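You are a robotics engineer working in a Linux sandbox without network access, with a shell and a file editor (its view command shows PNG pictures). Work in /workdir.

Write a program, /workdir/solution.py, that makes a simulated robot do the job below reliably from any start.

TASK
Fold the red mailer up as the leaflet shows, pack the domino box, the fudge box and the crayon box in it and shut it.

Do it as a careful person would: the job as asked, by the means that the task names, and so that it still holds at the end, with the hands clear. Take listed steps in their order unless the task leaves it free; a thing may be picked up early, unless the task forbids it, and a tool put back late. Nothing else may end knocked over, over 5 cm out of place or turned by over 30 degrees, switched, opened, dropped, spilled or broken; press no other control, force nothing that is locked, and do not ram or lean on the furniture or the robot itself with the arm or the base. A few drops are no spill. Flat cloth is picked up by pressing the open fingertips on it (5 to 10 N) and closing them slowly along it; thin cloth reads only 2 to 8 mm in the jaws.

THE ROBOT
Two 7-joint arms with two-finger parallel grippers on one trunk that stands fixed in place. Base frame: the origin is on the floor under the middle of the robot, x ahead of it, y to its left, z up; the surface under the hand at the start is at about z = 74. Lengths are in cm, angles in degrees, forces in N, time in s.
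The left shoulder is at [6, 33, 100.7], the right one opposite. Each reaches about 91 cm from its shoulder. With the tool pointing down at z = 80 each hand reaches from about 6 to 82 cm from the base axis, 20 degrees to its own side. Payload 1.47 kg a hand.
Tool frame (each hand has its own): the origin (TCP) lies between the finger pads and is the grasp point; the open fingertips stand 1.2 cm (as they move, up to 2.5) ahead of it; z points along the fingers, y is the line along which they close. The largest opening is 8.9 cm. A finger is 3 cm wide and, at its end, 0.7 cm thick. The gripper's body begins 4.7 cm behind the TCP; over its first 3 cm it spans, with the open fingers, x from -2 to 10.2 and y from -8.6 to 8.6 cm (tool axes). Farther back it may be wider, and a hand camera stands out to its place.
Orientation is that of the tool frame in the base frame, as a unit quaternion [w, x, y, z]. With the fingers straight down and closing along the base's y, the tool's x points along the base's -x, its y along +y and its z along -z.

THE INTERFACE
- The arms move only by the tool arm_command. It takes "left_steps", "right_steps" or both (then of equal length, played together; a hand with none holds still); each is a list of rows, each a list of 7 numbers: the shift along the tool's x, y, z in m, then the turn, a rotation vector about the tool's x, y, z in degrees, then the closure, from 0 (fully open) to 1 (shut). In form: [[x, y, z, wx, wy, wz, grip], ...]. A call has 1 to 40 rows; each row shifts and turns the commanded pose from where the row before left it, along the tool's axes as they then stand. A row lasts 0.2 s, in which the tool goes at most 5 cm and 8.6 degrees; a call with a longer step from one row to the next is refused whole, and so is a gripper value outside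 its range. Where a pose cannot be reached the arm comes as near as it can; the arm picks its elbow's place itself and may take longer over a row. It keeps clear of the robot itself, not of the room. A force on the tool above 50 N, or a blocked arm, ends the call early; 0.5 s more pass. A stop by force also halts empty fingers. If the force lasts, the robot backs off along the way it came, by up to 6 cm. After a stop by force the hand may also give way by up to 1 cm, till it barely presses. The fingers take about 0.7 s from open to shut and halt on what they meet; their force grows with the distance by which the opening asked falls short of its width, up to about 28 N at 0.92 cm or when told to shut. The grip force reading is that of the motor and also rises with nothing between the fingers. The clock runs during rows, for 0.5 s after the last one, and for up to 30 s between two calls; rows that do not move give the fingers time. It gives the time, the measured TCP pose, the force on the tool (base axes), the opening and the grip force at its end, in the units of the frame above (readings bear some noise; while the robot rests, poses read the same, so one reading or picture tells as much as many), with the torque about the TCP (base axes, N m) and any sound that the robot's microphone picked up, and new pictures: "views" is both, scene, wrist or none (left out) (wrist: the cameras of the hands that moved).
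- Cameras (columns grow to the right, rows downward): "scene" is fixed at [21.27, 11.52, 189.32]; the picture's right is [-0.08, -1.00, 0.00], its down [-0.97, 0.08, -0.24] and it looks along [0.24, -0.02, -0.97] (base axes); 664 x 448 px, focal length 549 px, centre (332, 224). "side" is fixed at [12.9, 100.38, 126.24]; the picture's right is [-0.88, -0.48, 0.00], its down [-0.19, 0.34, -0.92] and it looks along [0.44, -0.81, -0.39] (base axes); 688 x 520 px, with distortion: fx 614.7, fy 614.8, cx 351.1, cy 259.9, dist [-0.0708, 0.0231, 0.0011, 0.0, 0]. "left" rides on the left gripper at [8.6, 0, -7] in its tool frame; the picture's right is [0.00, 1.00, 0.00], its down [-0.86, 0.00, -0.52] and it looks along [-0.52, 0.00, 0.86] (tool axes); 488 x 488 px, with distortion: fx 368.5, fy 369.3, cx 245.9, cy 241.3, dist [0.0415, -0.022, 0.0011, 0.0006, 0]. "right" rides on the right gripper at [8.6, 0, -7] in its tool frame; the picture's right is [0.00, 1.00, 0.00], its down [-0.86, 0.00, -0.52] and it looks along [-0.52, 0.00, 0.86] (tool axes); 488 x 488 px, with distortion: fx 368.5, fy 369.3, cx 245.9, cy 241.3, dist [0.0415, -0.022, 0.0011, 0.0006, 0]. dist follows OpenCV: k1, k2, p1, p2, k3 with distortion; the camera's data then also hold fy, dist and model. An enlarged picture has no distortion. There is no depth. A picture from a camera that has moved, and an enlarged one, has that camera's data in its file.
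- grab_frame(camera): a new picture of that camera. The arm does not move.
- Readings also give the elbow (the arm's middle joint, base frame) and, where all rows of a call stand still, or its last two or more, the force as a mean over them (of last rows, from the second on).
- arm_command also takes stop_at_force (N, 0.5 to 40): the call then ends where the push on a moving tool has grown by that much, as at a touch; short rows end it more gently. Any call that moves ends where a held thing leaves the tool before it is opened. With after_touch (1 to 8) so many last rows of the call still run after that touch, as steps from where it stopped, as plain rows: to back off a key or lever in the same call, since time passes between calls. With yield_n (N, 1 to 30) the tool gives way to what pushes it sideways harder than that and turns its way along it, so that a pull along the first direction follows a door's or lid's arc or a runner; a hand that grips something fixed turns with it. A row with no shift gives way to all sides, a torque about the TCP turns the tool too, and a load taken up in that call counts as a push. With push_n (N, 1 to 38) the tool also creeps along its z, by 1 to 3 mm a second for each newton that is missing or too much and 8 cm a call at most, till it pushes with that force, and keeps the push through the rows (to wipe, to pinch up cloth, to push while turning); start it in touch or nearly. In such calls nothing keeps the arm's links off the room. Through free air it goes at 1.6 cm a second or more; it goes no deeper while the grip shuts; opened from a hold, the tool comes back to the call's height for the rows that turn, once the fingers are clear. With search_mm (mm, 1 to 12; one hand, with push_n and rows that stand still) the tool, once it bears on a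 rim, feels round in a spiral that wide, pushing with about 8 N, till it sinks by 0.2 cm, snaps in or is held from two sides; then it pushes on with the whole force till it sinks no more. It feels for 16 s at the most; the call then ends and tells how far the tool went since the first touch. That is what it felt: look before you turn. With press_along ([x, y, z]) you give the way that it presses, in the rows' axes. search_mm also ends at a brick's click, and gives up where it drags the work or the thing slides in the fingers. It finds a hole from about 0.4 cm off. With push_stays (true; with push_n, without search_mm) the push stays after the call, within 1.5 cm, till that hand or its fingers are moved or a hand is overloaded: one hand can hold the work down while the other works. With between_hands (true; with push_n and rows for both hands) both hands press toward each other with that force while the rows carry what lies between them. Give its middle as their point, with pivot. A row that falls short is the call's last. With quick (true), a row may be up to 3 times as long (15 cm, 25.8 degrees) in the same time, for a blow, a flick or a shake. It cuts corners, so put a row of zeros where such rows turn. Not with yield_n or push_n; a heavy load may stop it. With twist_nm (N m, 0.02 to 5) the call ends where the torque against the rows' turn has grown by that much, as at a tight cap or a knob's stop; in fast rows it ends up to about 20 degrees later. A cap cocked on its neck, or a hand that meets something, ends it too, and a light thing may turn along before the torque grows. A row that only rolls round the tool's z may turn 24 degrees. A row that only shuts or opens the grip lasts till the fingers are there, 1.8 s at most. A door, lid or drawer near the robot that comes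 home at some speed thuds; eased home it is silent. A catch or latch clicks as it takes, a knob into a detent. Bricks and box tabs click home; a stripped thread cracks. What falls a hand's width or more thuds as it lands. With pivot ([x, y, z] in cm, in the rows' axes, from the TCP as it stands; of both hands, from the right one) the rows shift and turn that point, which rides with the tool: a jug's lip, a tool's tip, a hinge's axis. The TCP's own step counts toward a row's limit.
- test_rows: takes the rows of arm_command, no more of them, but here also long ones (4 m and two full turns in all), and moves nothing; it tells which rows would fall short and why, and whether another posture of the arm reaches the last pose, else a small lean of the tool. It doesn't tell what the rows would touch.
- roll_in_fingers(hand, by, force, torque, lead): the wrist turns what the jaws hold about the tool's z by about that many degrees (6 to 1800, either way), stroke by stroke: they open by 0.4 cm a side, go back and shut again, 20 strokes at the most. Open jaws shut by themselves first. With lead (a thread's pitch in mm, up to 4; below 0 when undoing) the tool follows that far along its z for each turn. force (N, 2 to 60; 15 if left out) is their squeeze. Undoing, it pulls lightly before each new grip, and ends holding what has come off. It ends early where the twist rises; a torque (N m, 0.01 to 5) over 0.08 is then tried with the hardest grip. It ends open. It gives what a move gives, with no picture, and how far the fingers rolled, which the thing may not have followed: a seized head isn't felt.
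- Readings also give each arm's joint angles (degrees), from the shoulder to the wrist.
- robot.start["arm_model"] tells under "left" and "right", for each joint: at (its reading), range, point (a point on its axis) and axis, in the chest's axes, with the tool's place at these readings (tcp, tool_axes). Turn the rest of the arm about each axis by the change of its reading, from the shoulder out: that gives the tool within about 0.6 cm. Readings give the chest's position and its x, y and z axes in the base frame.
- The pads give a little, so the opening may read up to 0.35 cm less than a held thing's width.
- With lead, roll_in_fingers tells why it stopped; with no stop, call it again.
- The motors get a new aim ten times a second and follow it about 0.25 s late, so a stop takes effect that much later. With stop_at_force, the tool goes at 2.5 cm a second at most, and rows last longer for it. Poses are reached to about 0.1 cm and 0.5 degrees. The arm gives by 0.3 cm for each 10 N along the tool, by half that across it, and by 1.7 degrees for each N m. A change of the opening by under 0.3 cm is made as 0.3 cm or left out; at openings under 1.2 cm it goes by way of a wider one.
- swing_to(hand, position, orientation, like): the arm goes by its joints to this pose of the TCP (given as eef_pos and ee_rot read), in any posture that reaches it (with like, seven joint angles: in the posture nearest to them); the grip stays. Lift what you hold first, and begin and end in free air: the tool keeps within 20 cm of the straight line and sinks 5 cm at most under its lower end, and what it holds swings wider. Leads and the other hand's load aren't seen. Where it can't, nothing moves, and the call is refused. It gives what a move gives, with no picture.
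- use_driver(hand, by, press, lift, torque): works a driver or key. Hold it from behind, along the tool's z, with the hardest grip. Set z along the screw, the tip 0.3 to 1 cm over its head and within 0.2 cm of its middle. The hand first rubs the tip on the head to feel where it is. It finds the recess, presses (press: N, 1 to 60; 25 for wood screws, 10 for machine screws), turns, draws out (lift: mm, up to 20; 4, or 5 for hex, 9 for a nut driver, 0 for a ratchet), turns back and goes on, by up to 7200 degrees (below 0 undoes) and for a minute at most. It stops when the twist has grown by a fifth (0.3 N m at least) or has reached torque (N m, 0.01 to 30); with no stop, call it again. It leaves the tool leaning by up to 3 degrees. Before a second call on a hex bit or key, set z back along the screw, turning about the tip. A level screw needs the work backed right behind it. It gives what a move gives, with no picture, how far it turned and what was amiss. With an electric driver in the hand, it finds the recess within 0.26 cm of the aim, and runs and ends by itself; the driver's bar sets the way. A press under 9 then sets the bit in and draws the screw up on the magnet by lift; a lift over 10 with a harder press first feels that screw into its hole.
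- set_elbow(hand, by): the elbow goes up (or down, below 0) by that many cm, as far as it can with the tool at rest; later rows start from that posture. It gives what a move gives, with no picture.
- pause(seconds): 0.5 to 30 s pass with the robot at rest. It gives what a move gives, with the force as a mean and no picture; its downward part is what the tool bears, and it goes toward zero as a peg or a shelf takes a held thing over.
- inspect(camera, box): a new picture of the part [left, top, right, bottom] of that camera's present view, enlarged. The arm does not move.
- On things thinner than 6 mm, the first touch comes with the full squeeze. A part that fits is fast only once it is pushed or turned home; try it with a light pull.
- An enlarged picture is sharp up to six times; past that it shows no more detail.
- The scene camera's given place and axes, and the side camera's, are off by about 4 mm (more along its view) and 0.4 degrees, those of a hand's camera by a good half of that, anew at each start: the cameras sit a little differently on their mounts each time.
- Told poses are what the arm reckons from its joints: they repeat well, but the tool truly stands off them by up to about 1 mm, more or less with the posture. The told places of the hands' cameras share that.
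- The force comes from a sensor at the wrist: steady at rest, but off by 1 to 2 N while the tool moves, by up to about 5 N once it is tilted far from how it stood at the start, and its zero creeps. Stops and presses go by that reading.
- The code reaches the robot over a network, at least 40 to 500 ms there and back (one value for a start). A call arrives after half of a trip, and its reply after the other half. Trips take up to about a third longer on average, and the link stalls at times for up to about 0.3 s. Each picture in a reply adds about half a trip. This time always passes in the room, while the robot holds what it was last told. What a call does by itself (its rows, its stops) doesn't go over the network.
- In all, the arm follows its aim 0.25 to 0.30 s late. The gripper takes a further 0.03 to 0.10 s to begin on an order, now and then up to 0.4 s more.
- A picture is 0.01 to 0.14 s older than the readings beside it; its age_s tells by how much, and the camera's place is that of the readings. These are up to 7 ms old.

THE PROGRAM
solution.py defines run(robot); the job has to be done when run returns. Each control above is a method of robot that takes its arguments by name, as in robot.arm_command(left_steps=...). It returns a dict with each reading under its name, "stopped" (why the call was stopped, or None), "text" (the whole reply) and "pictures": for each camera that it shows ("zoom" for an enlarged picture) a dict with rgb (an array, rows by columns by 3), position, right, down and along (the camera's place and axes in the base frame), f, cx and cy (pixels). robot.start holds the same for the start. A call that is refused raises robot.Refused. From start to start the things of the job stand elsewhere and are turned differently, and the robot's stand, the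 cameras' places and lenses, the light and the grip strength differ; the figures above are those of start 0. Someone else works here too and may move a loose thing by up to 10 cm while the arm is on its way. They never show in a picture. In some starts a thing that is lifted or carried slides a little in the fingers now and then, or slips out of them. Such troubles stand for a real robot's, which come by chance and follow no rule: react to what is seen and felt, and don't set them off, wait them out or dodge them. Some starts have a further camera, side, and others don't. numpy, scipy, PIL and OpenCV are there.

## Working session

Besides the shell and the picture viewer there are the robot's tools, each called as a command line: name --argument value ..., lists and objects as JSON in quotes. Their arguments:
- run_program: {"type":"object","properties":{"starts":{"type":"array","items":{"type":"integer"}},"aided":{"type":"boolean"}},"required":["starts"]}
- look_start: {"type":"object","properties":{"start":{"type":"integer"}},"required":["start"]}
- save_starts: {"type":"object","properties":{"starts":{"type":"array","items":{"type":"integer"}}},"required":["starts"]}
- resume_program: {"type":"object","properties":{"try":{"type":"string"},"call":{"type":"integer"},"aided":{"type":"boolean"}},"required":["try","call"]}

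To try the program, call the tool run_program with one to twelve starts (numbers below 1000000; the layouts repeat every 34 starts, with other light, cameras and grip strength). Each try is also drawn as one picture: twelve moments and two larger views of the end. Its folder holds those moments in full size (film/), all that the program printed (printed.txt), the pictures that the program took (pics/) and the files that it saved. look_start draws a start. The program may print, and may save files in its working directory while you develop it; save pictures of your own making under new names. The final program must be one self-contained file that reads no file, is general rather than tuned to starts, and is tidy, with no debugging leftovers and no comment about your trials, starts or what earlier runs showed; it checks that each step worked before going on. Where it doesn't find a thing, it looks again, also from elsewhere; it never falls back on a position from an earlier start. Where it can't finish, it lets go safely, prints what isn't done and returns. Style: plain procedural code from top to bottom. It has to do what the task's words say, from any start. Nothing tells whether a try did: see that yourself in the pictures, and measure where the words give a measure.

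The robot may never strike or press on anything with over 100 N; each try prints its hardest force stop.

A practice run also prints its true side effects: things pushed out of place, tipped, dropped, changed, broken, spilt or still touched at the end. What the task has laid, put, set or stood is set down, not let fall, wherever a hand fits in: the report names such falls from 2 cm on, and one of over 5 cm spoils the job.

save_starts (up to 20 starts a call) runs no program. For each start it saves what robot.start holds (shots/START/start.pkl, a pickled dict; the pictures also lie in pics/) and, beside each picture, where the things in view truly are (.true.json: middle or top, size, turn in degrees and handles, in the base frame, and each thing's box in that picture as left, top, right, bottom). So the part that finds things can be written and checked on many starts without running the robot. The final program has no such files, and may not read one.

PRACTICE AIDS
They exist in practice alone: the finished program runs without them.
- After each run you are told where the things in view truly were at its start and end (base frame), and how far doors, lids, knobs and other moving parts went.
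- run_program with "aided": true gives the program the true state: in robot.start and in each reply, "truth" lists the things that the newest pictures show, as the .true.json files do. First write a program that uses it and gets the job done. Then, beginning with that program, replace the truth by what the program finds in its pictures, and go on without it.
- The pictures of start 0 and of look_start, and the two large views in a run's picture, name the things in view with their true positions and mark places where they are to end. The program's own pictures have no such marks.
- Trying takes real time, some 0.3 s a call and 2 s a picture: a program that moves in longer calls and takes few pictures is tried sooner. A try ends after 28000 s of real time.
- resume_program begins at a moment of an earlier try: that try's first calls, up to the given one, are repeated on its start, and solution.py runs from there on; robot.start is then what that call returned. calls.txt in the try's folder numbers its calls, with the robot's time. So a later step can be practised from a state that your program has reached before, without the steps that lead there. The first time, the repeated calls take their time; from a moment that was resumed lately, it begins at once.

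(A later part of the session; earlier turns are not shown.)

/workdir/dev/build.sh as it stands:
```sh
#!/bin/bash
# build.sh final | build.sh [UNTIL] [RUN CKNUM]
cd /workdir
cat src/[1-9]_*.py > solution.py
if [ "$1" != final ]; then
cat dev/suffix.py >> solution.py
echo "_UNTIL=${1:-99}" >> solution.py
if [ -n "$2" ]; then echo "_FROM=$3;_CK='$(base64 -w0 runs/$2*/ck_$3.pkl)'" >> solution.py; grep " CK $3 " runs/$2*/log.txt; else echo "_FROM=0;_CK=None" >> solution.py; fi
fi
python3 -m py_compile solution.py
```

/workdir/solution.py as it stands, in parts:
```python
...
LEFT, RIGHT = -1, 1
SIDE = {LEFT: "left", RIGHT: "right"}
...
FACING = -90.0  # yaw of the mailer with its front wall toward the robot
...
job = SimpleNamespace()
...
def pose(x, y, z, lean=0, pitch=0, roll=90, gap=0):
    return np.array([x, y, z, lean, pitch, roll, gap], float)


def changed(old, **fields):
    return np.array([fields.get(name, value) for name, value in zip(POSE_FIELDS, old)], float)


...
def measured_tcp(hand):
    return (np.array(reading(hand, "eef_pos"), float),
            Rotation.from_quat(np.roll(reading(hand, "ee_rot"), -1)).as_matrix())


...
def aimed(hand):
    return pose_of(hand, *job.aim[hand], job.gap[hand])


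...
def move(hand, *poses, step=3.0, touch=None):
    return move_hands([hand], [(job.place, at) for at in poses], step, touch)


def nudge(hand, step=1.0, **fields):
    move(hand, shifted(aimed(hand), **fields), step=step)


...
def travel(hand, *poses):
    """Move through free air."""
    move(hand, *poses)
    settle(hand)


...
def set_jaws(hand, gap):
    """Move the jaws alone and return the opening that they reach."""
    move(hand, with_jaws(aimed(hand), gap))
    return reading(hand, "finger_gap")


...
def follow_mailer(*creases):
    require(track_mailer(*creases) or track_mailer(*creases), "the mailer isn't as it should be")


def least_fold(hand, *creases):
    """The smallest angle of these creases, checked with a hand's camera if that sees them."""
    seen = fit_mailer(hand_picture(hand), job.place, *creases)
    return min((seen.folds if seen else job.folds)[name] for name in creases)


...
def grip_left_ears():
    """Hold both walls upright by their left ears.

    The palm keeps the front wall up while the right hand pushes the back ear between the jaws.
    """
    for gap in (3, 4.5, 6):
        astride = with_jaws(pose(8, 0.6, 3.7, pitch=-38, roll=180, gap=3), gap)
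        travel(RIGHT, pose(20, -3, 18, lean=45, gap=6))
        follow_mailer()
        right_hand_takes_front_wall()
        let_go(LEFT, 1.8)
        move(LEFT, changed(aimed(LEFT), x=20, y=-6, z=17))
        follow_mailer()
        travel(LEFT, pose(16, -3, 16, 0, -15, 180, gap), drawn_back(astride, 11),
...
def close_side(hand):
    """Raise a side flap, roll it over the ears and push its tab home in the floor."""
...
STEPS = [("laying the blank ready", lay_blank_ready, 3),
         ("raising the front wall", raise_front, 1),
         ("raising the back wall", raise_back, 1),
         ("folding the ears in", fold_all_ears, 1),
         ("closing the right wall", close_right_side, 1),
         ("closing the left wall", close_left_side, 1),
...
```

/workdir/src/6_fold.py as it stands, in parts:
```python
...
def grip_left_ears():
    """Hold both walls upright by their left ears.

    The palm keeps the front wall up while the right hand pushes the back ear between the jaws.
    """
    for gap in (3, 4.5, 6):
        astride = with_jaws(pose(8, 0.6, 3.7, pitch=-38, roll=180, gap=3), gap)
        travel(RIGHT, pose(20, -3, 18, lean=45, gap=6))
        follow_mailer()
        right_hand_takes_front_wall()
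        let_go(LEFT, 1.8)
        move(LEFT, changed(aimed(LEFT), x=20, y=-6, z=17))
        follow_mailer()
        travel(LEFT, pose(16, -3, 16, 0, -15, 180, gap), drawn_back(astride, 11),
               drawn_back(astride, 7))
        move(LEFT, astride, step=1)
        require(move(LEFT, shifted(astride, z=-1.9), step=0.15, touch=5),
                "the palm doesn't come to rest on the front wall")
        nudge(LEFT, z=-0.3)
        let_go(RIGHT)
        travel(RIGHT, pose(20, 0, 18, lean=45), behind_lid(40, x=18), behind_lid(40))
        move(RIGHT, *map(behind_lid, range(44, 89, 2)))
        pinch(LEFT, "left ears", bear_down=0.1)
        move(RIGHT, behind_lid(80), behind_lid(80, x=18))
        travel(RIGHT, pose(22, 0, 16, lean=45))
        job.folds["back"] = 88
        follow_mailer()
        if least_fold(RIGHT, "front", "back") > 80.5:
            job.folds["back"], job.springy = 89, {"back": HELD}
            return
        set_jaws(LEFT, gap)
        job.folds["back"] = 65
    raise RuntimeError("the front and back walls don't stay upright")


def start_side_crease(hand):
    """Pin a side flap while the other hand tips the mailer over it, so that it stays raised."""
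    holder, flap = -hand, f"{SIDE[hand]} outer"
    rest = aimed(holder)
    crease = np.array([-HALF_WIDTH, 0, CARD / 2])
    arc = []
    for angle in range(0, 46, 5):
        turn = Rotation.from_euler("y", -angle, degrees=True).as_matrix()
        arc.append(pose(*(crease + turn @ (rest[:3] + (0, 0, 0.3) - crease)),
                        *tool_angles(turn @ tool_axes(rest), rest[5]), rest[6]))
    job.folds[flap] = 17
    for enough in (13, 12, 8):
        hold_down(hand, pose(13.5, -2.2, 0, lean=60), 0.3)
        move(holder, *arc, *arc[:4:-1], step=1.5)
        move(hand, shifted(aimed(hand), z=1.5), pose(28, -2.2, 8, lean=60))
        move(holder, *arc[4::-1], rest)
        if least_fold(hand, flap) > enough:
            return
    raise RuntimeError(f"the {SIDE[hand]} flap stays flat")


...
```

run_program --starts '[1062,1068,1033,1021,6,23]' --aided true

```text
start 1062: the program ran to its end; ended at 493 s after 210 calls; force stops 0; side effects: mailer right side is still touched; mailer right inner is still touched; picture: runs/094_start1062/film.png
truly, at the start (base frame, cm): red mailer middle [50.3, 11.3, 74.1], turned -127.0 degrees; domino box middle [40.3, -27.3, 74.8], turned -20.0 degrees; red mailer inside top [50.6, 11.0, 74.3], turned -127.0 degrees; fudge box middle [46.4, 42.7, 74.8], turned 2.0 degrees; crayon box middle [63.4, -20.0, 74.8], turned 34.0 degrees; red mailer front wall middle [43.3, 16.6, 74.1], turned to -0.0 degrees (shut 90.0, open 0.0); red mailer right inner wall middle [38.2, -4.5, 74.1], turned to 0.0 degrees (shut 90.0, open 0.0); red mailer left front ear middle [49.6, 24.7, 74.1], turned to -0.0 degrees (shut 90.0, open 0.0); red mailer right wall top middle [40.6, -1.4, 74.1], turned to 0.0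 degrees (shut 90.0, open 0.0); red mailer right back ear middle [50.9, -2.1, 74.1], turned to 0.0 degrees (shut 90.0, open 0.0); red mailer right lid wing middle [58.1, -7.1, 74.1], turned to 0.0 degrees (shut 90.0, open 0.0); red mailer right outer wall middle [43.0, 1.7, 74.1], turned to -0.0 degrees (shut 90.0, open 0.0); red mailer right front ear middle [37.2, 8.4, 74.1], turned to -0.0 degrees (shut 90.0, open 0.0); red mailer left outer wall middle [57.5, 20.8, 74.1], turned to -0.0 degrees (shut 90.0, open 0.0); red mailer left wall top middle [60.0, 24.0, 74.1], turned to 0.0 degrees (shut 90.0, open 0.0); red mailer left inner wall middle [62.3, 27.1, 74.1], turned to 0.0 degrees (shut 90.0, open 0.0)
truly, at the end (base frame, cm): red mailer middle [47.5, -0.2, 74.1], turned -89.0 degrees; domino box middle [38.0, -39.8, 74.8], turned 90.0 degrees; red mailer inside top [47.9, -0.2, 74.3], turned -89.0 degrees; fudge box middle [46.4, 42.7, 74.8], turned 2.0 degrees; crayon box middle [50.1, -40.0, 74.8], turned 0.0 degrees; red mailer right wall top middle [47.6, -8.2, 81.4], turned to 94.2 degrees (shut 90.0, open 0.0); red mailer right inner wall middle [47.6, -7.9, 77.8], turned to 86.2 degrees (shut 90.0, open 0.0); red mailer right outer wall middle [47.6, -8.6, 77.8], turned to 89.7 degrees (shut 90.0, open 0.0); red mailer right front ear middle [44.8, -8.3, 77.7], turned to 89.5 degrees (shut 90.0, open 0.0); red mailer right back ear middle [50.5, -8.2, 77.7], turned to 89.5 degrees (shut 90.0, open 0.0); red mailer left wall top middle [47.3, 7.8, 81.4], turned to 90.8 degrees (shut 90.0, open 0.0); red mailer left lid wing middle [52.5, 9.8, 86.3], turned to 0.1 degrees (shut 90.0, open 0.0); red mailer left inner wall middle [47.3, 7.4, 77.9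], turned to 88.6 degrees (shut 90.0, open 0.0); red mailer left outer wall middle [47.3, 8.1, 77.8], turned to 89.6 degrees (shut 90.0, open 0.0); red mailer right lid wing middle [52.9, -10.0, 86.3], turned to 0.1 degrees (shut 90.0, open 0.0); red mailer left front ear middle [44.4, 7.7, 77.7], turned to 89.5 degrees (shut 90.0, open 0.0)
truly, parts that move: red mailer front wall turns from 90 (shut) to 0 (open) degrees: -0 at the start, -0 to 91 on the way, 89.9 at the end; red mailer right inner wall turns from 90 (shut) to 0 (open) degrees: 0 at the start, 0 to 110 on the way, 86.2 at the end; red mailer left front ear turns from 90 (shut) to 0 (open) degrees: -0 at the start, -0.5 to 172 on the way, 89.5 at the end; red mailer right wall top turns from 90 (shut) to 0 (open) degrees: 0 at the start, 0 to 98.8 on the way, 94.2 at the end; red mailer right back ear turns from 90 (shut) to 0 (open) degrees: 0 at the start, -1.2 to 164.2 on the way, 89.5 at the end; red mailer right lid wing turns from 90 (shut) to 0 (open) degrees: 0 at the start, 0 to 0.1 on the way, 0.1 at the end; red mailer right outer wall turns from 90 (shut) to 0 (open) degrees: -0 at the start, -0 to 90.3 on the way, 89.7 at the end; red mailer right front ear turns from 90 (shut) to 0 (open) degrees: -0 at the start, -0.5 to 172 on the way, 89.5 at the end

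start 1068: the program ran to its end; ended at 479 s after 223 calls; force stops 0; side effects: mailer right side is still touched; mailer right inner is still touched; picture: runs/094_start1068/film.png
truly, at the start (base frame, cm): red mailer middle [56.9, 15.1, 74.1], turned -86.0 degrees; domino box middle [53.3, -19.6, 74.8], turned -50.0 degrees; red mailer inside top [57.3, 15.1, 74.3], turned -86.0 degrees; fudge box middle [69.5, 33.0, 74.8], turned 17.0 degrees; crayon box middle [77.7, -13.9, 74.8], turned 155.0 degrees; red mailer right inner wall middle [58.3, -4.8, 74.1], turned to 0.0 degrees (shut 90.0, open 0.0); red mailer right wall top middle [58.0, -0.9, 74.1], turned to 0.0 degrees (shut 90.0, open 0.0); red mailer right front ear middle [49.0, 4.2, 74.1], turned to -0.0 degrees (shut 90.0, open 0.0); red mailer right outer wall middle [57.7, 3.1, 74.1], turned to -0.0 degrees (shut 90.0, open 0.0); red mailer left front ear middle [47.6, 24.7, 74.1], turned to -0.0 degrees (shut 90.0, open 0.0); red mailer front wall middle [48.2, 14.5, 74.1], turned to 0.0 degrees (shut 90.0, open 0.0); red mailer right back ear middle [66.2, 5.4, 74.1], turned to 0.0 degrees (shut 90.0, open 0.0); red mailer left outer wall middle [56.1, 27.0, 74.1], turned to -0.0 degrees (shut 90.0, open 0.0); red mailer left wall top middle [55.8, 31.0, 74.1], turned to 0.0 degrees (shut 90.0, open 0.0); red mailer left inner wall middle [55.5, 34.9, 74.1], turned to 0.0 degrees (shut 90.0, open 0.0); red mailer right lid wing middle [74.9, 6.4, 74.1], turned to 0.0 degrees (shut 90.0, open 0.0)
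truly, at the end (base frame, cm): red mailer middle [48.8, -0.4, 74.2], turned -89.0 degrees; domino box middle [52.9, -38.6, 74.8], turned 90.0 degrees; red mailer inside top [49.2, -0.4, 74.3], turned -89.0 degrees; fudge box middle [69.7, 41.9, 74.8], turned 10.0 degrees; crayon box middle [63.5, -40.1, 74.8], turned -90.0 degrees; red mailer right wall top middle [48.9, -8.5, 81.4], turned to 93.3 degrees (shut 90.0, open 0.0); red mailer right inner wall middle [48.9, -8.1, 77.8], turned to 87.1 degrees (shut 90.0, open 0.0); red mailer right outer wall middle [48.9, -8.8, 77.8], turned to 89.7 degrees (shut 90.0, open 0.0); red mailer right front ear middle [46.0, -8.5, 77.7], turned to 89.5 degrees (shut 90.0, open 0.0); red mailer right back ear middle [51.8, -8.4, 77.7], turned to 89.5 degrees (shut 90.0, open 0.0); red mailer left wall top middle [48.7, 7.6, 81.4], turned to 92.9 degrees (shut 90.0, open 0.0); red mailer left lid wing middle [53.9, 9.5, 86.4], turned to 0.1 degrees (shut 90.0, open 0.0); red mailer left inner wall middle [48.7, 7.2, 77.9], turned to 86.5 degrees (shut 90.0, open 0.0); red mailer left outer wall middle [48.7, 7.9, 77.8], turned to 89.6 degrees (shut 90.0, open 0.0); red mailer right lid wing middle [54.2, -10.2, 86.3], turned to 0.0 degrees (shut 90.0, open 0.0); red mailer left front ear middle [45.7, 7.5, 77.7], turned to 89.4 degrees (shut 90.0, open 0.0)
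truly, parts that move: red mailer right inner wall turns from 90 (shut) to 0 (open) degrees: 0 at the start, 0 to 110.9 on the way, 87.1 at the end; red mailer right wall top turns from 90 (shut) to 0 (open) degrees: 0 at the start, 0 to 99 on the way, 93.3 at the end; red mailer right front ear turns from 90 (shut) to 0 (open) degrees: -0 at the start, -0.3 to 172 on the way, 89.5 at the end; red mailer right outer wall turns from 90 (shut) to 0 (open) degrees: -0 at the start, -0 to 90.4 on the way, 89.7 at the end; red mailer left front ear turns from 90 (shut) to 0 (open) degrees: -0 at the start, -0.3 to 171.7 on the way, 89.4 at the end; red mailer front wall turns from 90 (shut) to 0 (open) degrees: 0 at the start, 0 to 90 on the way, 88.8 at the end; red mailer right back ear turns from 90 (shut) to 0 (open) degrees: 0 at the start, -0.9 to 166.6 on the way, 89.5 at the end; red mailer left outer wall turns from 90 (shut) to 0 (open) degrees: -0 at the start, -0 to 90.3 on the way, 89.6 at the end

start 1033: the program ran to its end; ended at 473 s after 196 calls; force stops 0; side effects: mailer right side is still touched; mailer right inner is still touched; picture: runs/094_start1033/film.png
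truly, at the start (base frame, cm): red mailer middle [56.1, 0.2, 74.1], turned -109.0 degrees; domino box middle [55.6, -29.8, 74.8], turned -137.0 degrees; red mailer inside top [56.5, 0.0, 74.3], turned -109.0 degrees; fudge box middle [79.4, 24.9, 74.8], turned 32.0 degrees; crayon box middle [80.9, -35.3, 74.8], turned 108.0 degrees; red mailer right inner wall middle [49.5, -18.6, 74.1], turned to 0.0 degrees (shut 90.0, open 0.0); red mailer front wall middle [47.8, 3.1, 74.1], turned to -0.0 degrees (shut 90.0, open 0.0); red mailer left front ear middle [51.3, 12.7, 74.1], turned to -0.0 degrees (shut 90.0, open 0.0); red mailer right wall top middle [50.8, -14.9, 74.1], turned to 0.0 degrees (shut 90.0, open 0.0); red mailer right back ear middle [60.9, -12.4, 74.1], turned to 0.0 degrees (shut 90.0, open 0.0); red mailer right outer wall middle [52.1, -11.2, 74.1], turned to -0.0 degrees (shut 90.0, open 0.0); red mailer left outer wall middle [60.0, 11.5, 74.1], turned to -0.0 degrees (shut 90.0, open 0.0); red mailer right front ear middle [44.5, -6.7, 74.1], turned to -0.0 degrees (shut 90.0, open 0.0); red mailer right lid wing middle [69.2, -14.9, 74.1], turned to 0.0 degrees (shut 90.0, open 0.0); red mailer left wall top middle [61.4, 15.3, 74.1], turned to 0.0 degrees (shut 90.0, open 0.0); red mailer left inner wall middle [62.6, 18.9, 74.1], turned to 0.0 degrees (shut 90.0, open 0.0)
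truly, at the end (base frame, cm): red mailer middle [52.5, -0.4, 74.1], turned -90.0 degrees; domino box middle [51.9, -39.8, 74.8], turned -90.0 degrees; red mailer inside top [52.9, -0.4, 74.3], turned -90.0 degrees; fudge box middle [79.4, 24.9, 74.8], turned 32.0 degrees; crayon box middle [80.9, -35.3, 74.8], turned 108.0 degrees; red mailer right wall top middle [52.5, -8.4, 81.4], turned to 93.8 degrees (shut 90.0, open 0.0); red mailer right inner wall middle [52.5, -8.1, 77.8], turned to 86.6 degrees (shut 90.0, open 0.0); red mailer right outer wall middle [52.5, -8.7, 77.8], turned to 89.8 degrees (shut 90.0, open 0.0); red mailer right front ear middle [49.6, -8.4, 77.6], turned to 89.5 degrees (shut 90.0, open 0.0); red mailer right back ear middle [55.4, -8.4, 77.7], turned to 89.5 degrees (shut 90.0, open 0.0); red mailer left wall top middle [52.4, 7.7, 81.4], turned to 94.2 degrees (shut 90.0, open 0.0); red mailer left lid wing middle [57.7, 9.5, 86.3], turned to 0.0 degrees (shut 90.0, open 0.0); red mailer left inner wall middle [52.4, 7.3, 77.8], turned to 85.2 degrees (shut 90.0, open 0.0); red mailer left outer wall middle [52.4, 8.0, 77.8], turned to 89.6 degrees (shut 90.0, open 0.0); red mailer right lid wing middle [57.7, -10.2, 86.3], turned to 0.0 degrees (shut 90.0, open 0.0); red mailer left front ear middle [49.6, 7.6, 77.6], turned to 89.5 degrees (shut 90.0, open 0.0)
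truly, parts that move: red mailer right inner wall turns from 90 (shut) to 0 (open) degrees: 0 at the start, 0 to 101.8 on the way, 86.6 at the end; red mailer front wall turns from 90 (shut) to 0 (open) degrees: -0 at the start, -0 to 90.3 on the way, 90 at the end; red mailer left front ear turns from 90 (shut) to 0 (open) degrees: -0 at the start, -0.7 to 172 on the way, 89.5 at the end; red mailer right wall top turns from 90 (shut) to 0 (open) degrees: 0 at the start, 0 to 98.9 on the way, 93.8 at the end; red mailer right back ear turns from 90 (shut) to 0 (open) degrees: 0 at the start, -1.3 to 163.4 on the way, 89.5 at the end; red mailer right outer wall turns from 90 (shut) to 0 (open) degrees: -0 at the start, -0 to 90.4 on the way, 89.8 at the end; red mailer left outer wall turns from 90 (shut) to 0 (open) degrees: -0 at the start, -0 to 90.3 on the way, 89.6 at the end; red mailer right front ear turns from 90 (shut) to 0 (open) degrees: -0 at the start, -0.7 to 172 on the way, 89.5 at the end

start 1021: the program ran to its end; ended at 498 s after 230 calls; force stops 0; side effects: mailer right side is still touched; mailer right inner is still touched; picture: runs/094_start1021/film.png
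truly, at the start (base frame, cm): red mailer middle [38.3, 5.7, 74.1], turned -86.0 degrees; domino box middle [58.8, -34.5, 74.8], turned 57.0 degrees; red mailer inside top [38.7, 5.7, 74.3], turned -86.0 degrees; fudge box middle [52.0, 35.5, 74.8], turned -50.0 degrees; crayon box middle [57.6, -18.3, 74.8], turned 158.0 degrees; red mailer right inner wall middle [39.7, -14.2, 74.1], turned to 0.0 degrees (shut 90.0, open 0.0); red mailer left back ear middle [46.2, 16.5, 74.1], turned to 0.0 degrees (shut 90.0, open 0.0); red mailer left lid wing middle [54.9, 16.7, 74.1], turned to 0.0 degrees (shut 90.0, open 0.0); red mailer right wall top middle [39.5, -10.3, 74.1], turned to 0.0 degrees (shut 90.0, open 0.0); red mailer left wall top middle [37.2, 21.6, 74.1], turned to 0.0 degrees (shut 90.0, open 0.0); red mailer left inner wall middle [36.9, 25.5, 74.1], turned to 0.0 degrees (shut 90.0, open 0.0); red mailer left outer wall middle [37.5, 17.6, 74.1], turned to -0.0 degrees (shut 90.0, open 0.0); red mailer right outer wall middle [39.2, -6.3, 74.1], turned to -0.0 degrees (shut 90.0, open 0.0); red mailer right back ear middle [47.7, -4.0, 74.1], turned to 0.0 degrees (shut 90.0, open 0.0); red mailer back wall middle [47.1, 6.3, 74.1], turned to -0.0 degrees (shut 90.0, open 0.0); red mailer lid middle [55.7, 6.9, 74.1], turned to -0.0 degrees (shut 90.0, open 0.0)
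truly, at the end (base frame, cm): red mailer middle [47.1, -0.4, 74.2], turned -89.0 degrees; domino box middle [53.8, -37.7, 74.8], turned 24.0 degrees; red mailer inside top [47.5, -0.4, 74.3], turned -89.0 degrees; fudge box middle [50.5, 39.9, 74.8], turned 0.0 degrees; crayon box middle [39.9, -39.7, 74.8], turned -90.0 degrees; red mailer right wall top middle [47.2, -8.4, 81.4], turned to 91.3 degrees (shut 90.0, open 0.0); red mailer right inner wall middle [47.2, -8.1, 77.9], turned to 89.1 degrees (shut 90.0, open 0.0); red mailer right outer wall middle [47.2, -8.7, 77.8], turned to 89.7 degrees (shut 90.0, open 0.0); red mailer right front ear middle [44.4, -8.5, 77.6], turned to 89.5 degrees (shut 90.0, open 0.0); red mailer right back ear middle [50.2, -8.4, 77.7], turned to 89.5 degrees (shut 90.0, open 0.0); red mailer left wall top middle [46.9, 7.6, 81.5], turned to 88.1 degrees (shut 90.0, open 0.0); red mailer left lid wing middle [52.1, 9.6, 86.4], turned to 0.1 degrees (shut 90.0, open 0.0); red mailer left inner wall middle [46.9, 7.2, 78.0], turned to 91.3 degrees (shut 90.0, open 0.0); red mailer left outer wall middle [46.9, 8.0, 77.9], turned to 89.6 degrees (shut 90.0, open 0.0); red mailer right lid wing middle [52.5, -10.2, 86.3], turned to 0.1 degrees (shut 90.0, open 0.0); red mailer left front ear middle [44.1, 7.6, 77.7], turned to 89.5 degrees (shut 90.0, open 0.0)
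truly, parts that move: red mailer right inner wall turns from 90 (shut) to 0 (open) degrees: 0 at the start, 0 to 110.4 on the way, 89.1 at the end; red mailer left back ear turns from 90 (shut) to 0 (open) degrees: 0 at the start, -1.3 to 166.3 on the way, 89.8 at the end; red mailer left lid wing turns from 90 (shut) to 0 (open) degrees: 0 at the start, 0 to 0.1 on the way, 0.1 at the end; red mailer right wall top turns from 90 (shut) to 0 (open) degrees: 0 at the start, 0 to 95 on the way, 91.3 at the end; red mailer left wall top turns from 90 (shut) to 0 (open) degrees: 0 at the start, 0 to 98.9 on the way, 88.1 at the end; red mailer left inner wall turns from 90 (shut) to 0 (open) degrees: 0 at the start, -0.1 to 109.9 on the way, 91.3 at the end; red mailer left outer wall turns from 90 (shut) to 0 (open) degrees: -0 at the start, -0.1 to 90.2 on the way, 89.6 at the end; red mailer right outer wall turns from 90 (shut) to 0 (open) degrees: -0 at the start, -0 to 90.3 on the way, 89.7 at the end

start 6: the program ran to its end; ended at 493 s after 214 calls; force stops 0; side effects: mailer right side is still touched; mailer right inner is still touched; picture: runs/094_start6/film.png
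truly, at the start (base frame, cm): red mailer middle [47.5, 8.1, 74.1], turned -173.0 degrees; domino box middle [37.3, -28.5, 74.8], turned 163.0 degrees; red mailer inside top [47.5, 7.7, 74.3], turned -173.0 degrees; fudge box middle [63.0, 40.0, 74.8], turned -162.0 degrees; crayon box middle [70.6, -17.3, 74.8], turned 61.0 degrees; red mailer front wall middle [46.4, 16.8, 74.1], turned to 0.0 degrees (shut 90.0, open 0.0); red mailer left front ear middle [56.6, 17.9, 74.1], turned to -0.0 degrees (shut 90.0, open 0.0); red mailer right front ear middle [36.2, 15.5, 74.1], turned to -0.0 degrees (shut 90.0, open 0.0); red mailer right lid wing middle [39.7, -10.3, 74.1], turned to 0.0 degrees (shut 90.0, open 0.0); red mailer right back ear middle [38.3, -1.7, 74.1], turned to 0.0 degrees (shut 90.0, open 0.0); red mailer left outer wall middle [59.4, 9.5, 74.1], turned to -0.0 degrees (shut 90.0, open 0.0); red mailer lid middle [49.5, -9.3, 74.1], turned to -0.0 degrees (shut 90.0, open 0.0); red mailer right outer wall middle [35.5, 6.7, 74.1], turned to -0.0 degrees (shut 90.0, open 0.0); red mailer tuck flap middle [50.5, -17.5, 74.1], turned to -0.0 degrees (shut 90.0, open 0.0); red mailer left wall top middle [63.3, 9.9, 74.1], turned to 0.0 degrees (shut 90.0, open 0.0); red mailer back wall middle [48.5, -0.7, 74.1], turned to -0.0 degrees (shut 90.0, open 0.0)
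truly, at the end (base frame, cm): red mailer middle [47.5, -0.5, 74.1], turned -89.0 degrees; domino box middle [49.9, -39.9, 74.8], turned -90.0 degrees; red mailer inside top [47.9, -0.5, 74.3], turned -89.0 degrees; fudge box middle [63.0, 40.0, 74.8], turned -162.0 degrees; crayon box middle [60.0, -40.0, 74.8], turned 90.0 degrees; red mailer right wall top middle [47.6, -8.5, 81.5], turned to 89.3 degrees (shut 90.0, open 0.0); red mailer right inner wall middle [47.6, -8.2, 77.9], turned to 91.1 degrees (shut 90.0, open 0.0); red mailer right outer wall middle [47.6, -8.8, 77.8], turned to 89.8 degrees (shut 90.0, open 0.0); red mailer right front ear middle [44.7, -8.5, 77.7], turned to 89.5 degrees (shut 90.0, open 0.0); red mailer right back ear middle [50.5, -8.5, 77.7], turned to 89.5 degrees (shut 90.0, open 0.0); red mailer left wall top middle [47.4, 7.5, 81.4], turned to 92.5 degrees (shut 90.0, open 0.0); red mailer left lid wing middle [52.7, 9.5, 86.3], turned to 0.1 degrees (shut 90.0, open 0.0); red mailer left inner wall middle [47.4, 7.1, 77.9], turned to 86.9 degrees (shut 90.0, open 0.0); red mailer left outer wall middle [47.4, 7.9, 77.8], turned to 89.6 degrees (shut 90.0, open 0.0); red mailer right lid wing middle [52.9, -10.3, 86.3], turned to 0.2 degrees (shut 90.0, open 0.0); red mailer left front ear middle [44.5, 7.5, 77.7], turned to 89.4 degrees (shut 90.0, open 0.0)
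truly, parts that move: red mailer front wall turns from 90 (shut) to 0 (open) degrees: 0 at the start, 0 to 91.6 on the way, 89.1 at the end; red mailer left front ear turns from 90 (shut) to 0 (open) degrees: -0 at the start, -0.2 to 172 on the way, 89.4 at the end; red mailer right front ear turns from 90 (shut) to 0 (open) degrees: -0 at the start, -0.3 to 172 on the way, 89.5 at the end; red mailer right lid wing turns from 90 (shut) to 0 (open) degrees: 0 at the start, 0 to 0.3 on the way, 0.2 at the end; red mailer right back ear turns from 90 (shut) to 0 (open) degrees: 0 at the start, -1 to 163.5 on the way, 89.5 at the end; red mailer left outer wall turns from 90 (shut) to 0 (open) degrees: -0 at the start, -1.2 to 90.4 on the way, 89.6 at the end; red mailer lid turns from 90 (shut) to 0 (open) degrees: -0 at the start, -0.6 to 10.2 on the way, 0.7 at the end; red mailer right outer wall turns from 90 (shut) to 0 (open) degrees: -0 at the start, -0 to 90.3 on the way, 89.8 at the end

start 23: the program ran to its end; ended at 483 s after 224 calls; force stops 0; side effects: mailer right side is still touched; mailer right inner is still touched; picture: runs/094_start23/film.png
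truly, at the start (base frame, cm): red mailer middle [39.7, 28.9, 74.1], turned -95.0 degrees; domino box middle [46.4, -7.3, 74.8], turned -95.0 degrees; red mailer inside top [40.1, 28.9, 74.3], turned -95.0 degrees; fudge box middle [62.4, 52.5, 74.8], turned -55.0 degrees; crayon box middle [53.7, 4.3, 74.8], turned -4.0 degrees; red mailer left wall top middle [41.0, 44.9, 74.1], turned to 0.0 degrees (shut 90.0, open 0.0); red mailer left inner wall middle [41.3, 48.8, 74.1], turned to 0.0 degrees (shut 90.0, open 0.0); red mailer left outer wall middle [40.7, 40.9, 74.1], turned to -0.0 degrees (shut 90.0, open 0.0); red mailer right inner wall middle [38.2, 9.1, 74.1], turned to 0.0 degrees (shut 90.0, open 0.0); red mailer left front ear middle [31.9, 39.9, 74.1], turned to -0.0 degrees (shut 90.0, open 0.0); red mailer right wall top middle [38.5, 13.0, 74.1], turned to 0.0 degrees (shut 90.0, open 0.0); red mailer left back ear middle [49.2, 38.5, 74.1], turned to 0.0 degrees (shut 90.0, open 0.0); red mailer right back ear middle [47.5, 18.0, 74.1], turned to 0.0 degrees (shut 90.0, open 0.0); red mailer right outer wall middle [38.8, 17.0, 74.1], turned to -0.0 degrees (shut 90.0, open 0.0); red mailer front wall middle [31.0, 29.6, 74.1], turned to -0.0 degrees (shut 90.0, open 0.0); red mailer right lid wing middle [56.2, 17.7, 74.1], turned to 0.0 degrees (shut 90.0, open 0.0)
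truly, at the end (base frame, cm): red mailer middle [47.4, -0.5, 74.1], turned -90.0 degrees; domino box middle [50.0, -36.0, 74.8], turned -180.0 degrees; red mailer inside top [47.8, -0.5, 74.3], turned -90.0 degrees; fudge box middle [62.4, 52.5, 74.8], turned -55.0 degrees; crayon box middle [47.9, 58.1, 74.8], turned 0.0 degrees; red mailer right wall top middle [47.4, -8.5, 81.4], turned to 94.2 degrees (shut 90.0, open 0.0); red mailer right inner wall middle [47.4, -8.2, 77.8], turned to 86.1 degrees (shut 90.0, open 0.0); red mailer right outer wall middle [47.4, -8.9, 77.8], turned to 89.8 degrees (shut 90.0, open 0.0); red mailer right front ear middle [44.5, -8.6, 77.7], turned to 89.5 degrees (shut 90.0, open 0.0); red mailer right back ear middle [50.3, -8.5, 77.7], turned to 89.5 degrees (shut 90.0, open 0.0); red mailer left wall top middle [47.3, 7.5, 81.4], turned to 90.7 degrees (shut 90.0, open 0.0); red mailer left lid wing middle [52.5, 9.4, 86.3], turned to 0.1 degrees (shut 90.0, open 0.0); red mailer left inner wall middle [47.3, 7.1, 77.9], turned to 88.7 degrees (shut 90.0, open 0.0); red mailer left outer wall middle [47.3, 7.8, 77.8], turned to 89.6 degrees (shut 90.0, open 0.0); red mailer right lid wing middle [52.7, -10.4, 86.3], turned to -0.1 degrees (shut 90.0, open 0.0); red mailer left front ear middle [44.4, 7.5, 77.7], turned to 89.4 degrees (shut 90.0, open 0.0)
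truly, parts that move: red mailer left wall top turns from 90 (shut) to 0 (open) degrees: 0 at the start, 0 to 98.9 on the way, 90.7 at the end; red mailer left inner wall turns from 90 (shut) to 0 (open) degrees: 0 at the start, -0.1 to 104.1 on the way, 88.7 at the end; red mailer left outer wall turns from 90 (shut) to 0 (open) degrees: -0 at the start, -0.2 to 90.3 on the way, 89.6 at the end; red mailer right inner wall turns from 90 (shut) to 0 (open) degrees: 0 at the start, 0 to 110.4 on the way, 86.1 at the end; red mailer left front ear turns from 90 (shut) to 0 (open) degrees: -0 at the start, -0.4 to 172 on the way, 89.4 at the end; red mailer right wall top turns from 90 (shut) to 0 (open) degrees: 0 at the start, 0 to 98.7 on the way, 94.2 at the end; red mailer left back ear turns from 90 (shut) to 0 (open) degrees: 0 at the start, -1.3 to 167 on the way, 90 at the end; red mailer right back ear turns from 90 (shut) to 0 (open) degrees: 0 at the start, -1.1 to 163.3 on the way, 89.5 at the end
```

```bash
cd /workdir; cp -r src bak/src094; for f in runs/094_*/log.txt; do echo $f; grep -B1 LEAST $f | grep -v "^--" | cut -c1-130; grep "grip_left.*|l" $f | tail -4 | sed 's/ J\[[^]]*\]//; s/.*|l/   l/' | cut -c1-100;  done; awk '/== close_right/,/CK 5/' runs/094_start1062/log.txt | grep close_side | sed 's/ J\[[^]]*\]//; s/.*close_side//' | cut -c1-130
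```

```text
runs/094_start1021/log.txt
154   fit [ 47.4  -0.9 -90.   60.3  17.2] len64 sh0.98 err[0.38, 0.25] -0.4
154 LEAST ('right outer',) 17.198976106733916 {'red mailer right outer wall': 16}
180   fit [ 47.2  -0.8 -89.2  88.5  90.5] len73 sh0.99 err[0.34, 0.09] -0.2
180 LEAST ('front', 'back') 88.51802604976933 {'red mailer front wall': 90, 'red mailer back wall': 88}
213   fit [ 47.7  -0.3 -88.5  89.3  14.9] len61 sh0.95 err[-0.06, 0.56] 0.5
213 LEAST ('left outer',) 14.863129123411248 {}
   l[8.1 0.5 3.1] g3.0 F[ 0 -1  0]  stopped in row 6 (left hand): the force on the tool changed by a
   l[8.1 0.6 3.1] g3.0 F[ 1 -2  7] 
   l[8.  0.7 3. ] g0.3 F[ 2 -1  6] lbe89
   l[8.  0.7 3. ] g0.3 F[ 1 -1  6] 
runs/094_start1033/log.txt
121   fit [ 52.9  -0.2 -90.4  60.6  18.3] len61 sh0.96 err[0.25, 0.41] -1.1
121 LEAST ('right outer',) 18.332016860107878 {'red mailer right outer wall': 16}
147   fit [ 52.7  -0.3 -90.5  87.5  88.2] len70 sh0.96 err[0.18, 0.3] -0.5
147 LEAST ('front', 'back') 87.46337821467182 {'red mailer front wall': 89, 'red mailer back wall': 86}
177   fit [ 52.5  -0.2 -89.3  90.   18. ] len59 sh0.99 err[-0.18, 0.05] 0.7
177 LEAST ('left outer',) 17.9713896718118 {}
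   l[8.1 0.6 3.3] g3.0 F[0 0 1] M[-0.3 -0.1] 0 t0  stopped in row 5 (left hand): the force on the to
   l[8.1 0.6 3.2] g3.0 F[ 1 -1  7] M[-0.3 -0.1] 0 t0 
   l[8.1 0.7 3.2] g0.4 F[0 0 4] M[-0.2 -0.1] -0 t0 lfe94 lbe94
   l[8.1 0.7 3.2] g0.4 F[0 1 6] M[-0.2 -0.1] -0 t0 
runs/094_start1062/log.txt
138   fit [ 47.5  -0.5 -90.5  58.2  16.6] len64 sh0.97 err[0.09, 0.18] -0.5
138 LEAST ('right outer',) 16.623329264304306 {'red mailer right outer wall': 16}
164   fit [ 47.4  -0.5 -89.2  88.1  88.7] len73 sh0.97 err[0.22, -0.02] -0.2
164 LEAST ('front', 'back') 88.07670158416013 {'red mailer front wall': 88, 'red mailer back wall': 87}
192   fit [ 47.5   0.1 -88.4  91.6  18.9] len57 sh0.99 err[-0.26, 0.08] 0.6
192 LEAST ('left outer',) 18.94303266232196 {}
   l[8.1 0.6 3.2] g3.0 F[ 1 -1  1]  stopped in row 5 (left hand): the force on the tool changed by a
   l[8.  0.7 3.1] g3.0 F[ 1 -1  7] 
   l[8.  0.7 3.1] g0.3 F[ 1 -2  5] lbe89
   l[8.  0.7 3.1] g0.3 F[1 0 7] 
runs/094_start1068/log.txt
150   fit [ 48.4  -0.5 -90.7  60.2  18.2] len63 sh0.99 err[-0.09, 0.3] -0.7
150 LEAST ('right outer',) 18.188761030829944 {'red mailer right outer wall': 17}
177   fit [ 48.6  -0.4 -89.1  87.4  87.2] len71 sh0.99 err[-0.12, 0.01] -0.1
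177 LEAST ('front', 'back') 87.20915329811844 {'red mailer front wall': 87, 'red mailer back wall': 86}
206   fit [ 48.8  -0.4 -89.   89.1  17.2] len59 sh0.96 err[-0.14, 0.15] 0.0
206 LEAST ('left outer',) 17.17042893000741 {}
   l[8.  0.6 3.3] g3.0 F[ 1 -1  2]  stopped in row 6 (left hand): the force on the tool changed by a
   l[8.  0.6 3.3] g3.0 F[ 3 -1  7] M[ 0.2 -0.1] 0 t0 
   l[7.9 0.6 3.3] g0.4 F[1 0 8] M[ 0.2 -0.1] -0 t0 lbe88
   l[7.9 0.6 3.3] g0.3 F[ 1 -1  8] M[ 0.2 -0.1] -0 t0 
runs/094_start23/log.txt
151   fit [ 47.6  -0.4 -90.1  58.9  16.9] len63 sh0.96 err[-0.06, 0.37] -0.8
151 LEAST ('right outer',) 16.914827939105937 {'red mailer right outer wall': 16}
177   fit [ 47.4  -0.6 -89.9  88.5  88.2] len72 sh0.99 err[0.04, 0.18] 0.1
177 LEAST ('front', 'back') 88.16255233342552 {'red mailer front wall': 88, 'red mailer back wall': 87}
205   fit [ 47.2  -0.7 -89.4  89.   16.7] len58 sh0.91 err[0.19, -0.11] 0.6
205 LEAST ('left outer',) 16.70144964709811 {}
   l[8.  0.6 3.1] g3.0 F[1 0 1]  stopped in row 6 (left hand): the force on the tool changed by as m
   l[7.9 0.6 3. ] g3.0 F[ 3 -1  7] 
   l[7.9 0.7 3. ] g0.3 F[ 1 -1  7] lbe91
   l[7.9 0.7 3. ] g0.3 F[ 1 -1  7] 
runs/094_start6/log.txt
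137   fit [ 47.6  -0.3 -90.   56.3  15.7] len63 sh0.99 err[-0.14, 0.21] -0.4
137 LEAST ('right outer',) 15.710145970772073 {'red mailer right outer wall': 16}
163   fit [ 47.6  -0.6 -89.3  89.3  90.9] len72 sh0.99 err[0.06, 0.12] -0.3
163 LEAST ('front', 'back') 89.33279584303202 {'red mailer front wall': 90, 'red mailer back wall': 88}
195   fit [ 47.4  -0.6 -89.   90.2  15.8] len58 sh1.00 err[0.13, -0.16] -0.0
195 LEAST ('left outer',) 15.822835690173013 {}
   l[8.1 0.6 3.2] g3.0 F[0 1 0]  stopped in row 6 (left hand): the force on the tool changed by as m
   l[8.  0.6 3.2] g3.0 F[0 0 5] 
   l[8.  0.7 3.2] g0.3 F[0 0 6] lfe89
   l[8.  0.7 3.2] g0.3 F[0 0 6] lbe89
:1148  |r[26.   0.4  1.3] g0.0 F[ 0 -1 -1] 
:1149  |r[11.8  0.4 12.8] g4.4 F[ 1 -1  0] F91 B88 rO84 rT9 rI6
:1150  |r[6.8 0.3 8. ] g5.5 F[0 0 1] rbe90 rO90 rT81 rI12
:1153  |r[7.  0.8 2.6] g4.0 F[-1 -1  0] rT99 rI56
:1157  |r[6.9 0.8 1.7] g4.0 F[-1  0  0] rI59
:1158  |r[6.9 0.9 1.4] g4.0 F[ 3 -6 19] 
:1159  |r[7.4 0.9 2.7] g2.6 F[-4 -1  0] M[ 0.2 -0. ] -0 t0 rfe89 rI65
:1161  |r[7.8 1.  2.9] g1.0 F[3 0 4] M[-0.2  0.1] -0 t0 rT70 rI110
:1164  |r[8.  0.8 2.7] g1.3 F[-1 -1 -1] rT81 rI99 heard: click
:1170  |r[8.  0.8 2.7] g3.0 F[ 0  0 -1] 
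:1173>let_go:379  |r[8.  0.8 2.7] g3.0 F[ 0 -1 -1] 
:1173>let_go:380  |r[ 8.  -1.4 11.5] g3.0 F[ 0 -1 -1] 
:1174  |r[7.6 0.1 8.5] g0.0 F[ 0 -1  0] 
:1175  |r[7.5 0.1 7.9] g0.0 F[ 2 -6 13] rT94 rI85
:1176  |r[ 7.7  0.  10. ] g0.0 F[ 0 -1 -1] 
```

```bash
cd /workdir && sed -i 's/"front", "back") > 80.5/"front", "back") > 82/' src/6_fold.py && dev/build.sh 5 094_start1068 4 && python3 - <<'E'
s=open('solution.py').read()
for a,b in (("move(holder, *arc, *arc[:4:-1], step=1.5)","move(holder, *([*arc, *arc[:4:-1]] if enough<13 else [*arc[:6],arc[2]]), step=1.5)"),
 ("pitch=-38, roll=180","pitch=-27 if gap==3 else -38, roll=180"),("range(44, 89, 2)","range(44, 79 if gap==4.5 else 89, 2)")):
    assert s.count(a)==1,a;s=s.replace(a,b)
open('solution.py','w').write(s)
E
```

```text
144 CK 4 t 323.9
```

resume_program --try "094_start1068" --call 144 --aided true

```text
start 1068: the program ran to its end; ended at 428 s after 53 calls; force stops 0; side effects: mailer left front ear is still touched; mailer left back ear is still touched; picture: runs/095_start1068/film.png
truly, at the start (base frame, cm): red mailer middle [56.9, 15.1, 74.1], turned -86.0 degrees; domino box middle [53.3, -19.6, 74.8], turned -50.0 degrees; red mailer inside top [57.3, 15.1, 74.3], turned -86.0 degrees; fudge box middle [69.5, 33.0, 74.8], turned 17.0 degrees; crayon box middle [77.7, -13.9, 74.8], turned 155.0 degrees; red mailer right inner wall middle [58.3, -4.8, 74.1], turned to 0.0 degrees (shut 90.0, open 0.0); red mailer right wall top middle [58.0, -0.9, 74.1], turned to 0.0 degrees (shut 90.0, open 0.0); red mailer right front ear middle [49.0, 4.2, 74.1], turned to -0.0 degrees (shut 90.0, open 0.0); red mailer right outer wall middle [57.7, 3.1, 74.1], turned to -0.0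 degrees (shut 90.0, open 0.0); red mailer left front ear middle [47.6, 24.7, 74.1], turned to -0.0 degrees (shut 90.0, open 0.0); red mailer front wall middle [48.2, 14.5, 74.1], turned to 0.0 degrees (shut 90.0, open 0.0); red mailer right back ear middle [66.2, 5.4, 74.1], turned to 0.0 degrees (shut 90.0, open 0.0); red mailer left outer wall middle [56.1, 27.0, 74.1], turned to -0.0 degrees (shut 90.0, open 0.0); red mailer left wall top middle [55.8, 31.0, 74.1], turned to 0.0 degrees (shut 90.0, open 0.0); red mailer left inner wall middle [55.5, 34.9, 74.1], turned to 0.0 degrees (shut 90.0, open 0.0); red mailer right lid wing middle [74.9, 6.4, 74.1], turned to 0.0 degrees (shut 90.0, open 0.0)
truly, at the end (base frame, cm): red mailer middle [48.6, -0.5, 74.2], turned -89.0 degrees; domino box middle [52.9, -38.6, 74.8], turned 90.0 degrees; red mailer inside top [49.0, -0.5, 74.3], turned -89.0 degrees; fudge box middle [69.7, 41.9, 74.8], turned 10.0 degrees; crayon box middle [63.5, -40.1, 74.8], turned -90.0 degrees; red mailer left front ear middle [45.4, 7.5, 77.8], turned to 89.1 degrees (shut 90.0, open 0.0); red mailer left back ear middle [51.6, 7.6, 77.8], turned to 89.3 degrees (shut 90.0, open 0.0); red mailer right wall top middle [48.7, -8.5, 81.4], turned to 92.9 degrees (shut 90.0, open 0.0); red mailer left outer wall middle [48.4, 11.5, 74.2], turned to 0.4 degrees (shut 90.0, open 0.0); red mailer right lid wing middle [54.6, -10.3, 86.3], turned to 0.1 degrees (shut 90.0, open 0.0); red mailer right inner wall middle [48.7, -8.1, 77.9], turned to 86.6 degrees (shut 90.0, open 0.0); red mailer right outer wall middle [48.7, -8.8, 77.8], turned to 89.6 degrees (shut 90.0, open 0.0); red mailer left wall top middle [48.4, 15.5, 74.2], turned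 to 0.1 degrees (shut 90.0, open 0.0); red mailer right front ear middle [45.7, -8.6, 77.8], turned to 89.4 degrees (shut 90.0, open 0.0); red mailer right back ear middle [51.8, -8.5, 77.8], turned to 89.4 degrees (shut 90.0, open 0.0); red mailer front wall middle [43.3, -0.6, 77.8], turned to 87.0 degrees (shut 90.0, open 0.0)
truly, parts that move: red mailer right inner wall turns from 90 (shut) to 0 (open) degrees: 0 at the start, 0 to 109.9 on the way, 86.6 at the end; red mailer right wall top turns from 90 (shut) to 0 (open) degrees: 0 at the start, 0 to 98.9 on the way, 92.9 at the end; red mailer right front ear turns from 90 (shut) to 0 (open) degrees: -0 at the start, -0.3 to 172 on the way, 89.4 at the end; red mailer right outer wall turns from 90 (shut) to 0 (open) degrees: -0 at the start, -0 to 90.4 on the way, 89.6 at the end; red mailer left front ear turns from 90 (shut) to 0 (open) degrees: -0 at the start, -0.3 to 171.7 on the way, 89.1 at the end; red mailer front wall turns from 90 (shut) to 0 (open) degrees: 0 at the start, 0 to 90.1 on the way, 87 at the end; red mailer right back ear turns from 90 (shut) to 0 (open) degrees: 0 at the start, -0.9 to 166.6 on the way, 89.4 at the end; red mailer left outer wall turns from 90 (shut) to 0 (open) degrees: -0 at the start, -0 to 2.5 on the way, 0.4 at the end
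```

```bash
cd /workdir && cat runs/095*/printed.txt; grep -v " fit " runs/095*/log.txt | sed 's/ J\[[^]]*\]//; s/ [a-z_]*:[0-9]*>/ /' | grep -E "[A-Za-z][0-9]+ *$|LEAST|FAIL|stopped|CK|click" | cut -c1-150
```

```text
145 hold_down:374  |r[13.4 -2.2  4.5] g0.0 F[-1  0  0] M[ 0.1 -0.2] -0 t0 
146 hold_down:375  |r[13.5 -2.2  1.6] g0.0 F[ 1 -2 10] M[ 0.1 -0.2] -0 t0 
147 start_side_c:1120  |l[ 2.1 -5.4  5.9] g0.3 F[2 0 0] M[ 0.1 -0.2] 0 t10 rO10
148 start_side_c:1121  |r[28.  -2.3  8. ] g0.0 F[-1  1  0] M[ 0.2 -0.3] -0 t10 
149 start_side_c:1122  |l[ 2.8 -5.4  4. ] g0.3 F[ 0 -1  7] M[ 0.1 -0.3] -0 t0 
150 LEAST ('right outer',) 8.082497136638343 {}
151 hold_down:374  |r[13.5 -2.2  4.5] g0.0 F[-1  0  0] M[ 0.1 -0.2] 0 t0 rO7
153 start_side_c:1120  |l[ 0.3 -5.4  8.4] g0.3 F[1 3 0] M[ 0.8 -0.2] 0 t25 rO25
154 start_side_c:1121  |r[28.  -2.2  7.9] g0.0 F[-1  1  0] M[ 0.9 -0.3] -0 t24 
155 start_side_c:1122  |l[ 2.9 -5.4  4. ] g0.3 F[ 0 -1  9] M[ 0.2 -0.2] -0 t0 rO17
156 LEAST ('right outer',) 18.895372633434885 {'red mailer right outer wall': 17}
157 grip_left_ea:1079  |r[20. -3. 18.] g6.0 F[-1  1  0] M[ 0.2 -0.2] -0 t0 
159 right_hand_t:1041  |r[ 2.3 -6.4  4.9] g6.0 F[0 0 0] M[ 0.1 -0.2] -0 t0 
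160 right_hand_t:1042  |r[ 2.2 -5.3  5. ] g1.5 F[0 0 0] M[ 0.1 -0.2] -0 t0 
161 pinch:367  |r[ 2.2 -5.3  5. ] g0.3 F[0 1 0] M[ 0.1 -0.2] -0 t0 
162 pinch:368  |r[ 2.2 -5.3  4.9] g0.3 F[ 1 -1  7] M[ 0.1 -0.2] -0 t0 
163 let_go:379  |l[ 2.9 -5.4  3.9] g1.8 F[0 0 0] F88
170 grip_left_ea:1088  |l[8.  0.6 2.2] g3.0 F[1 1 2]  stopped in row 13 (left hand): the force on the tool changed by as much as was asked; the comman
176 grip_left_ea:1093  |r[ 3.5  7.5 20.1] g0.0 F[-1  1  0] B87
177 pinch:367  |l[7.9 0.5 2.1] g0.3 F[0 0 6] lbe88
182 LEAST ('front', 'back') 87.06856203432184 {'red mailer front wall': 87, 'red mailer back wall': 86}
183 close_side:1148  |r[26.   0.3  1.2] g0.0 F[0 0 0] M[-0.  -0.2] -0 t0 
184 close_side:1149  |r[11.9  0.3 12.8] g4.5 F[1 0 0] M[-0.  -0.3] 0 t0 rO86 rT6 rI6
185 close_side:1150  |r[6.8 0.3 7.9] g5.4 F[0 0 2] M[-0.  -0.2] 0 t0 rbe90 rO90 rT82 rI12
186 close_side:1153  |r[7.  0.8 2.6] g4.0 F[-1  0  1] M[-0.  -0.2] 0 t0 rT99 rI55
187 close_side:1157  |r[6.9 0.7 1.7] g4.0 F[-1  0  1] M[-0.  -0.2] 0 t0 rI58
188 close_side:1158  |r[6.9 0.7 1.4] g4.0 F[ 3 -7 19] M[-0.  -0.2] 0 t0 rbe92
189 close_side:1159  |r[7.3 0.7 2.7] g2.6 F[-4 -1 -1] M[ 0.1 -0.2] 0 t0 rbe89 rI65
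190 close_side:1161  |r[7.9 0.9 2.9] g1.0 F[ 5 -1  5] M[-0.  -0.2] 0 t0 rT70 rI110
191 close_side:1164  |r[8.  0.8 2.7] g1.3 F[0 0 0] M[-0.  -0.2] 0 t0 rT80 rI99 heard: click
192 close_side:1170  |r[8.  0.8 2.8] g3.0 F[0 0 0] M[-0.  -0.2] 0 t0 
193 let_go:379  |r[8.  0.8 2.8] g3.0 F[0 0 0] M[-0.  -0.2] -0 t0 
194 let_go:380  |r[ 8.  -1.5 11.5] g3.0 F[0 0 0] M[-0.  -0.2] -0 t0 
195 close_side:1174  |r[ 7.6 -0.1  8.5] g0.0 F[0 0 0] M[-0.  -0.2] -0 t0 
196 close_side:1175  |r[7.5 0.  7.9] g0.0 F[ 1 -3 11] M[-0.  -0.2] 0 t0 rT93 rI87
197 close_side:1176  |r[ 7.7 -0.  10. ] g0.0 F[0 0 0] M[-0.  -0.2] -0 t0 
197 CK 5 t 427.8
```

```bash
cd /workdir; dev/build.sh 5 094_start1068 4 && cat >> solution.py <<'E'
def _tail():
    job.aim={h:measured_tcp(h) for h in SIDE};job.gap={h:0 for h in SIDE};job.roll={LEFT:-180+FACING,RIGHT:150+FACING}
    job.place=np.array([48.6,-0.2,-88.1]);job.folds.update({'right outer':17,'back':88})
    nudge(LEFT,z=-.25)
    travel(RIGHT,changed(aimed(RIGHT),z=10),pose(22, 0, 16, lean=45));follow_mailer()
    least_fold(RIGHT,'front','back');set_jaws(LEFT,3);job.folds['back']=65
    grip_left_ears();close_side(RIGHT)
STEPS[4]=('x',_tail,1)
E
sed -i 's/range(44, 89, 2)/range(44, 79 if gap==4.5 else 89, 2)/; s/for gap in (3, 4.5, 6)/for gap in (4.5, 6)/' solution.py
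```

```text
144 CK 4 t 323.9
```

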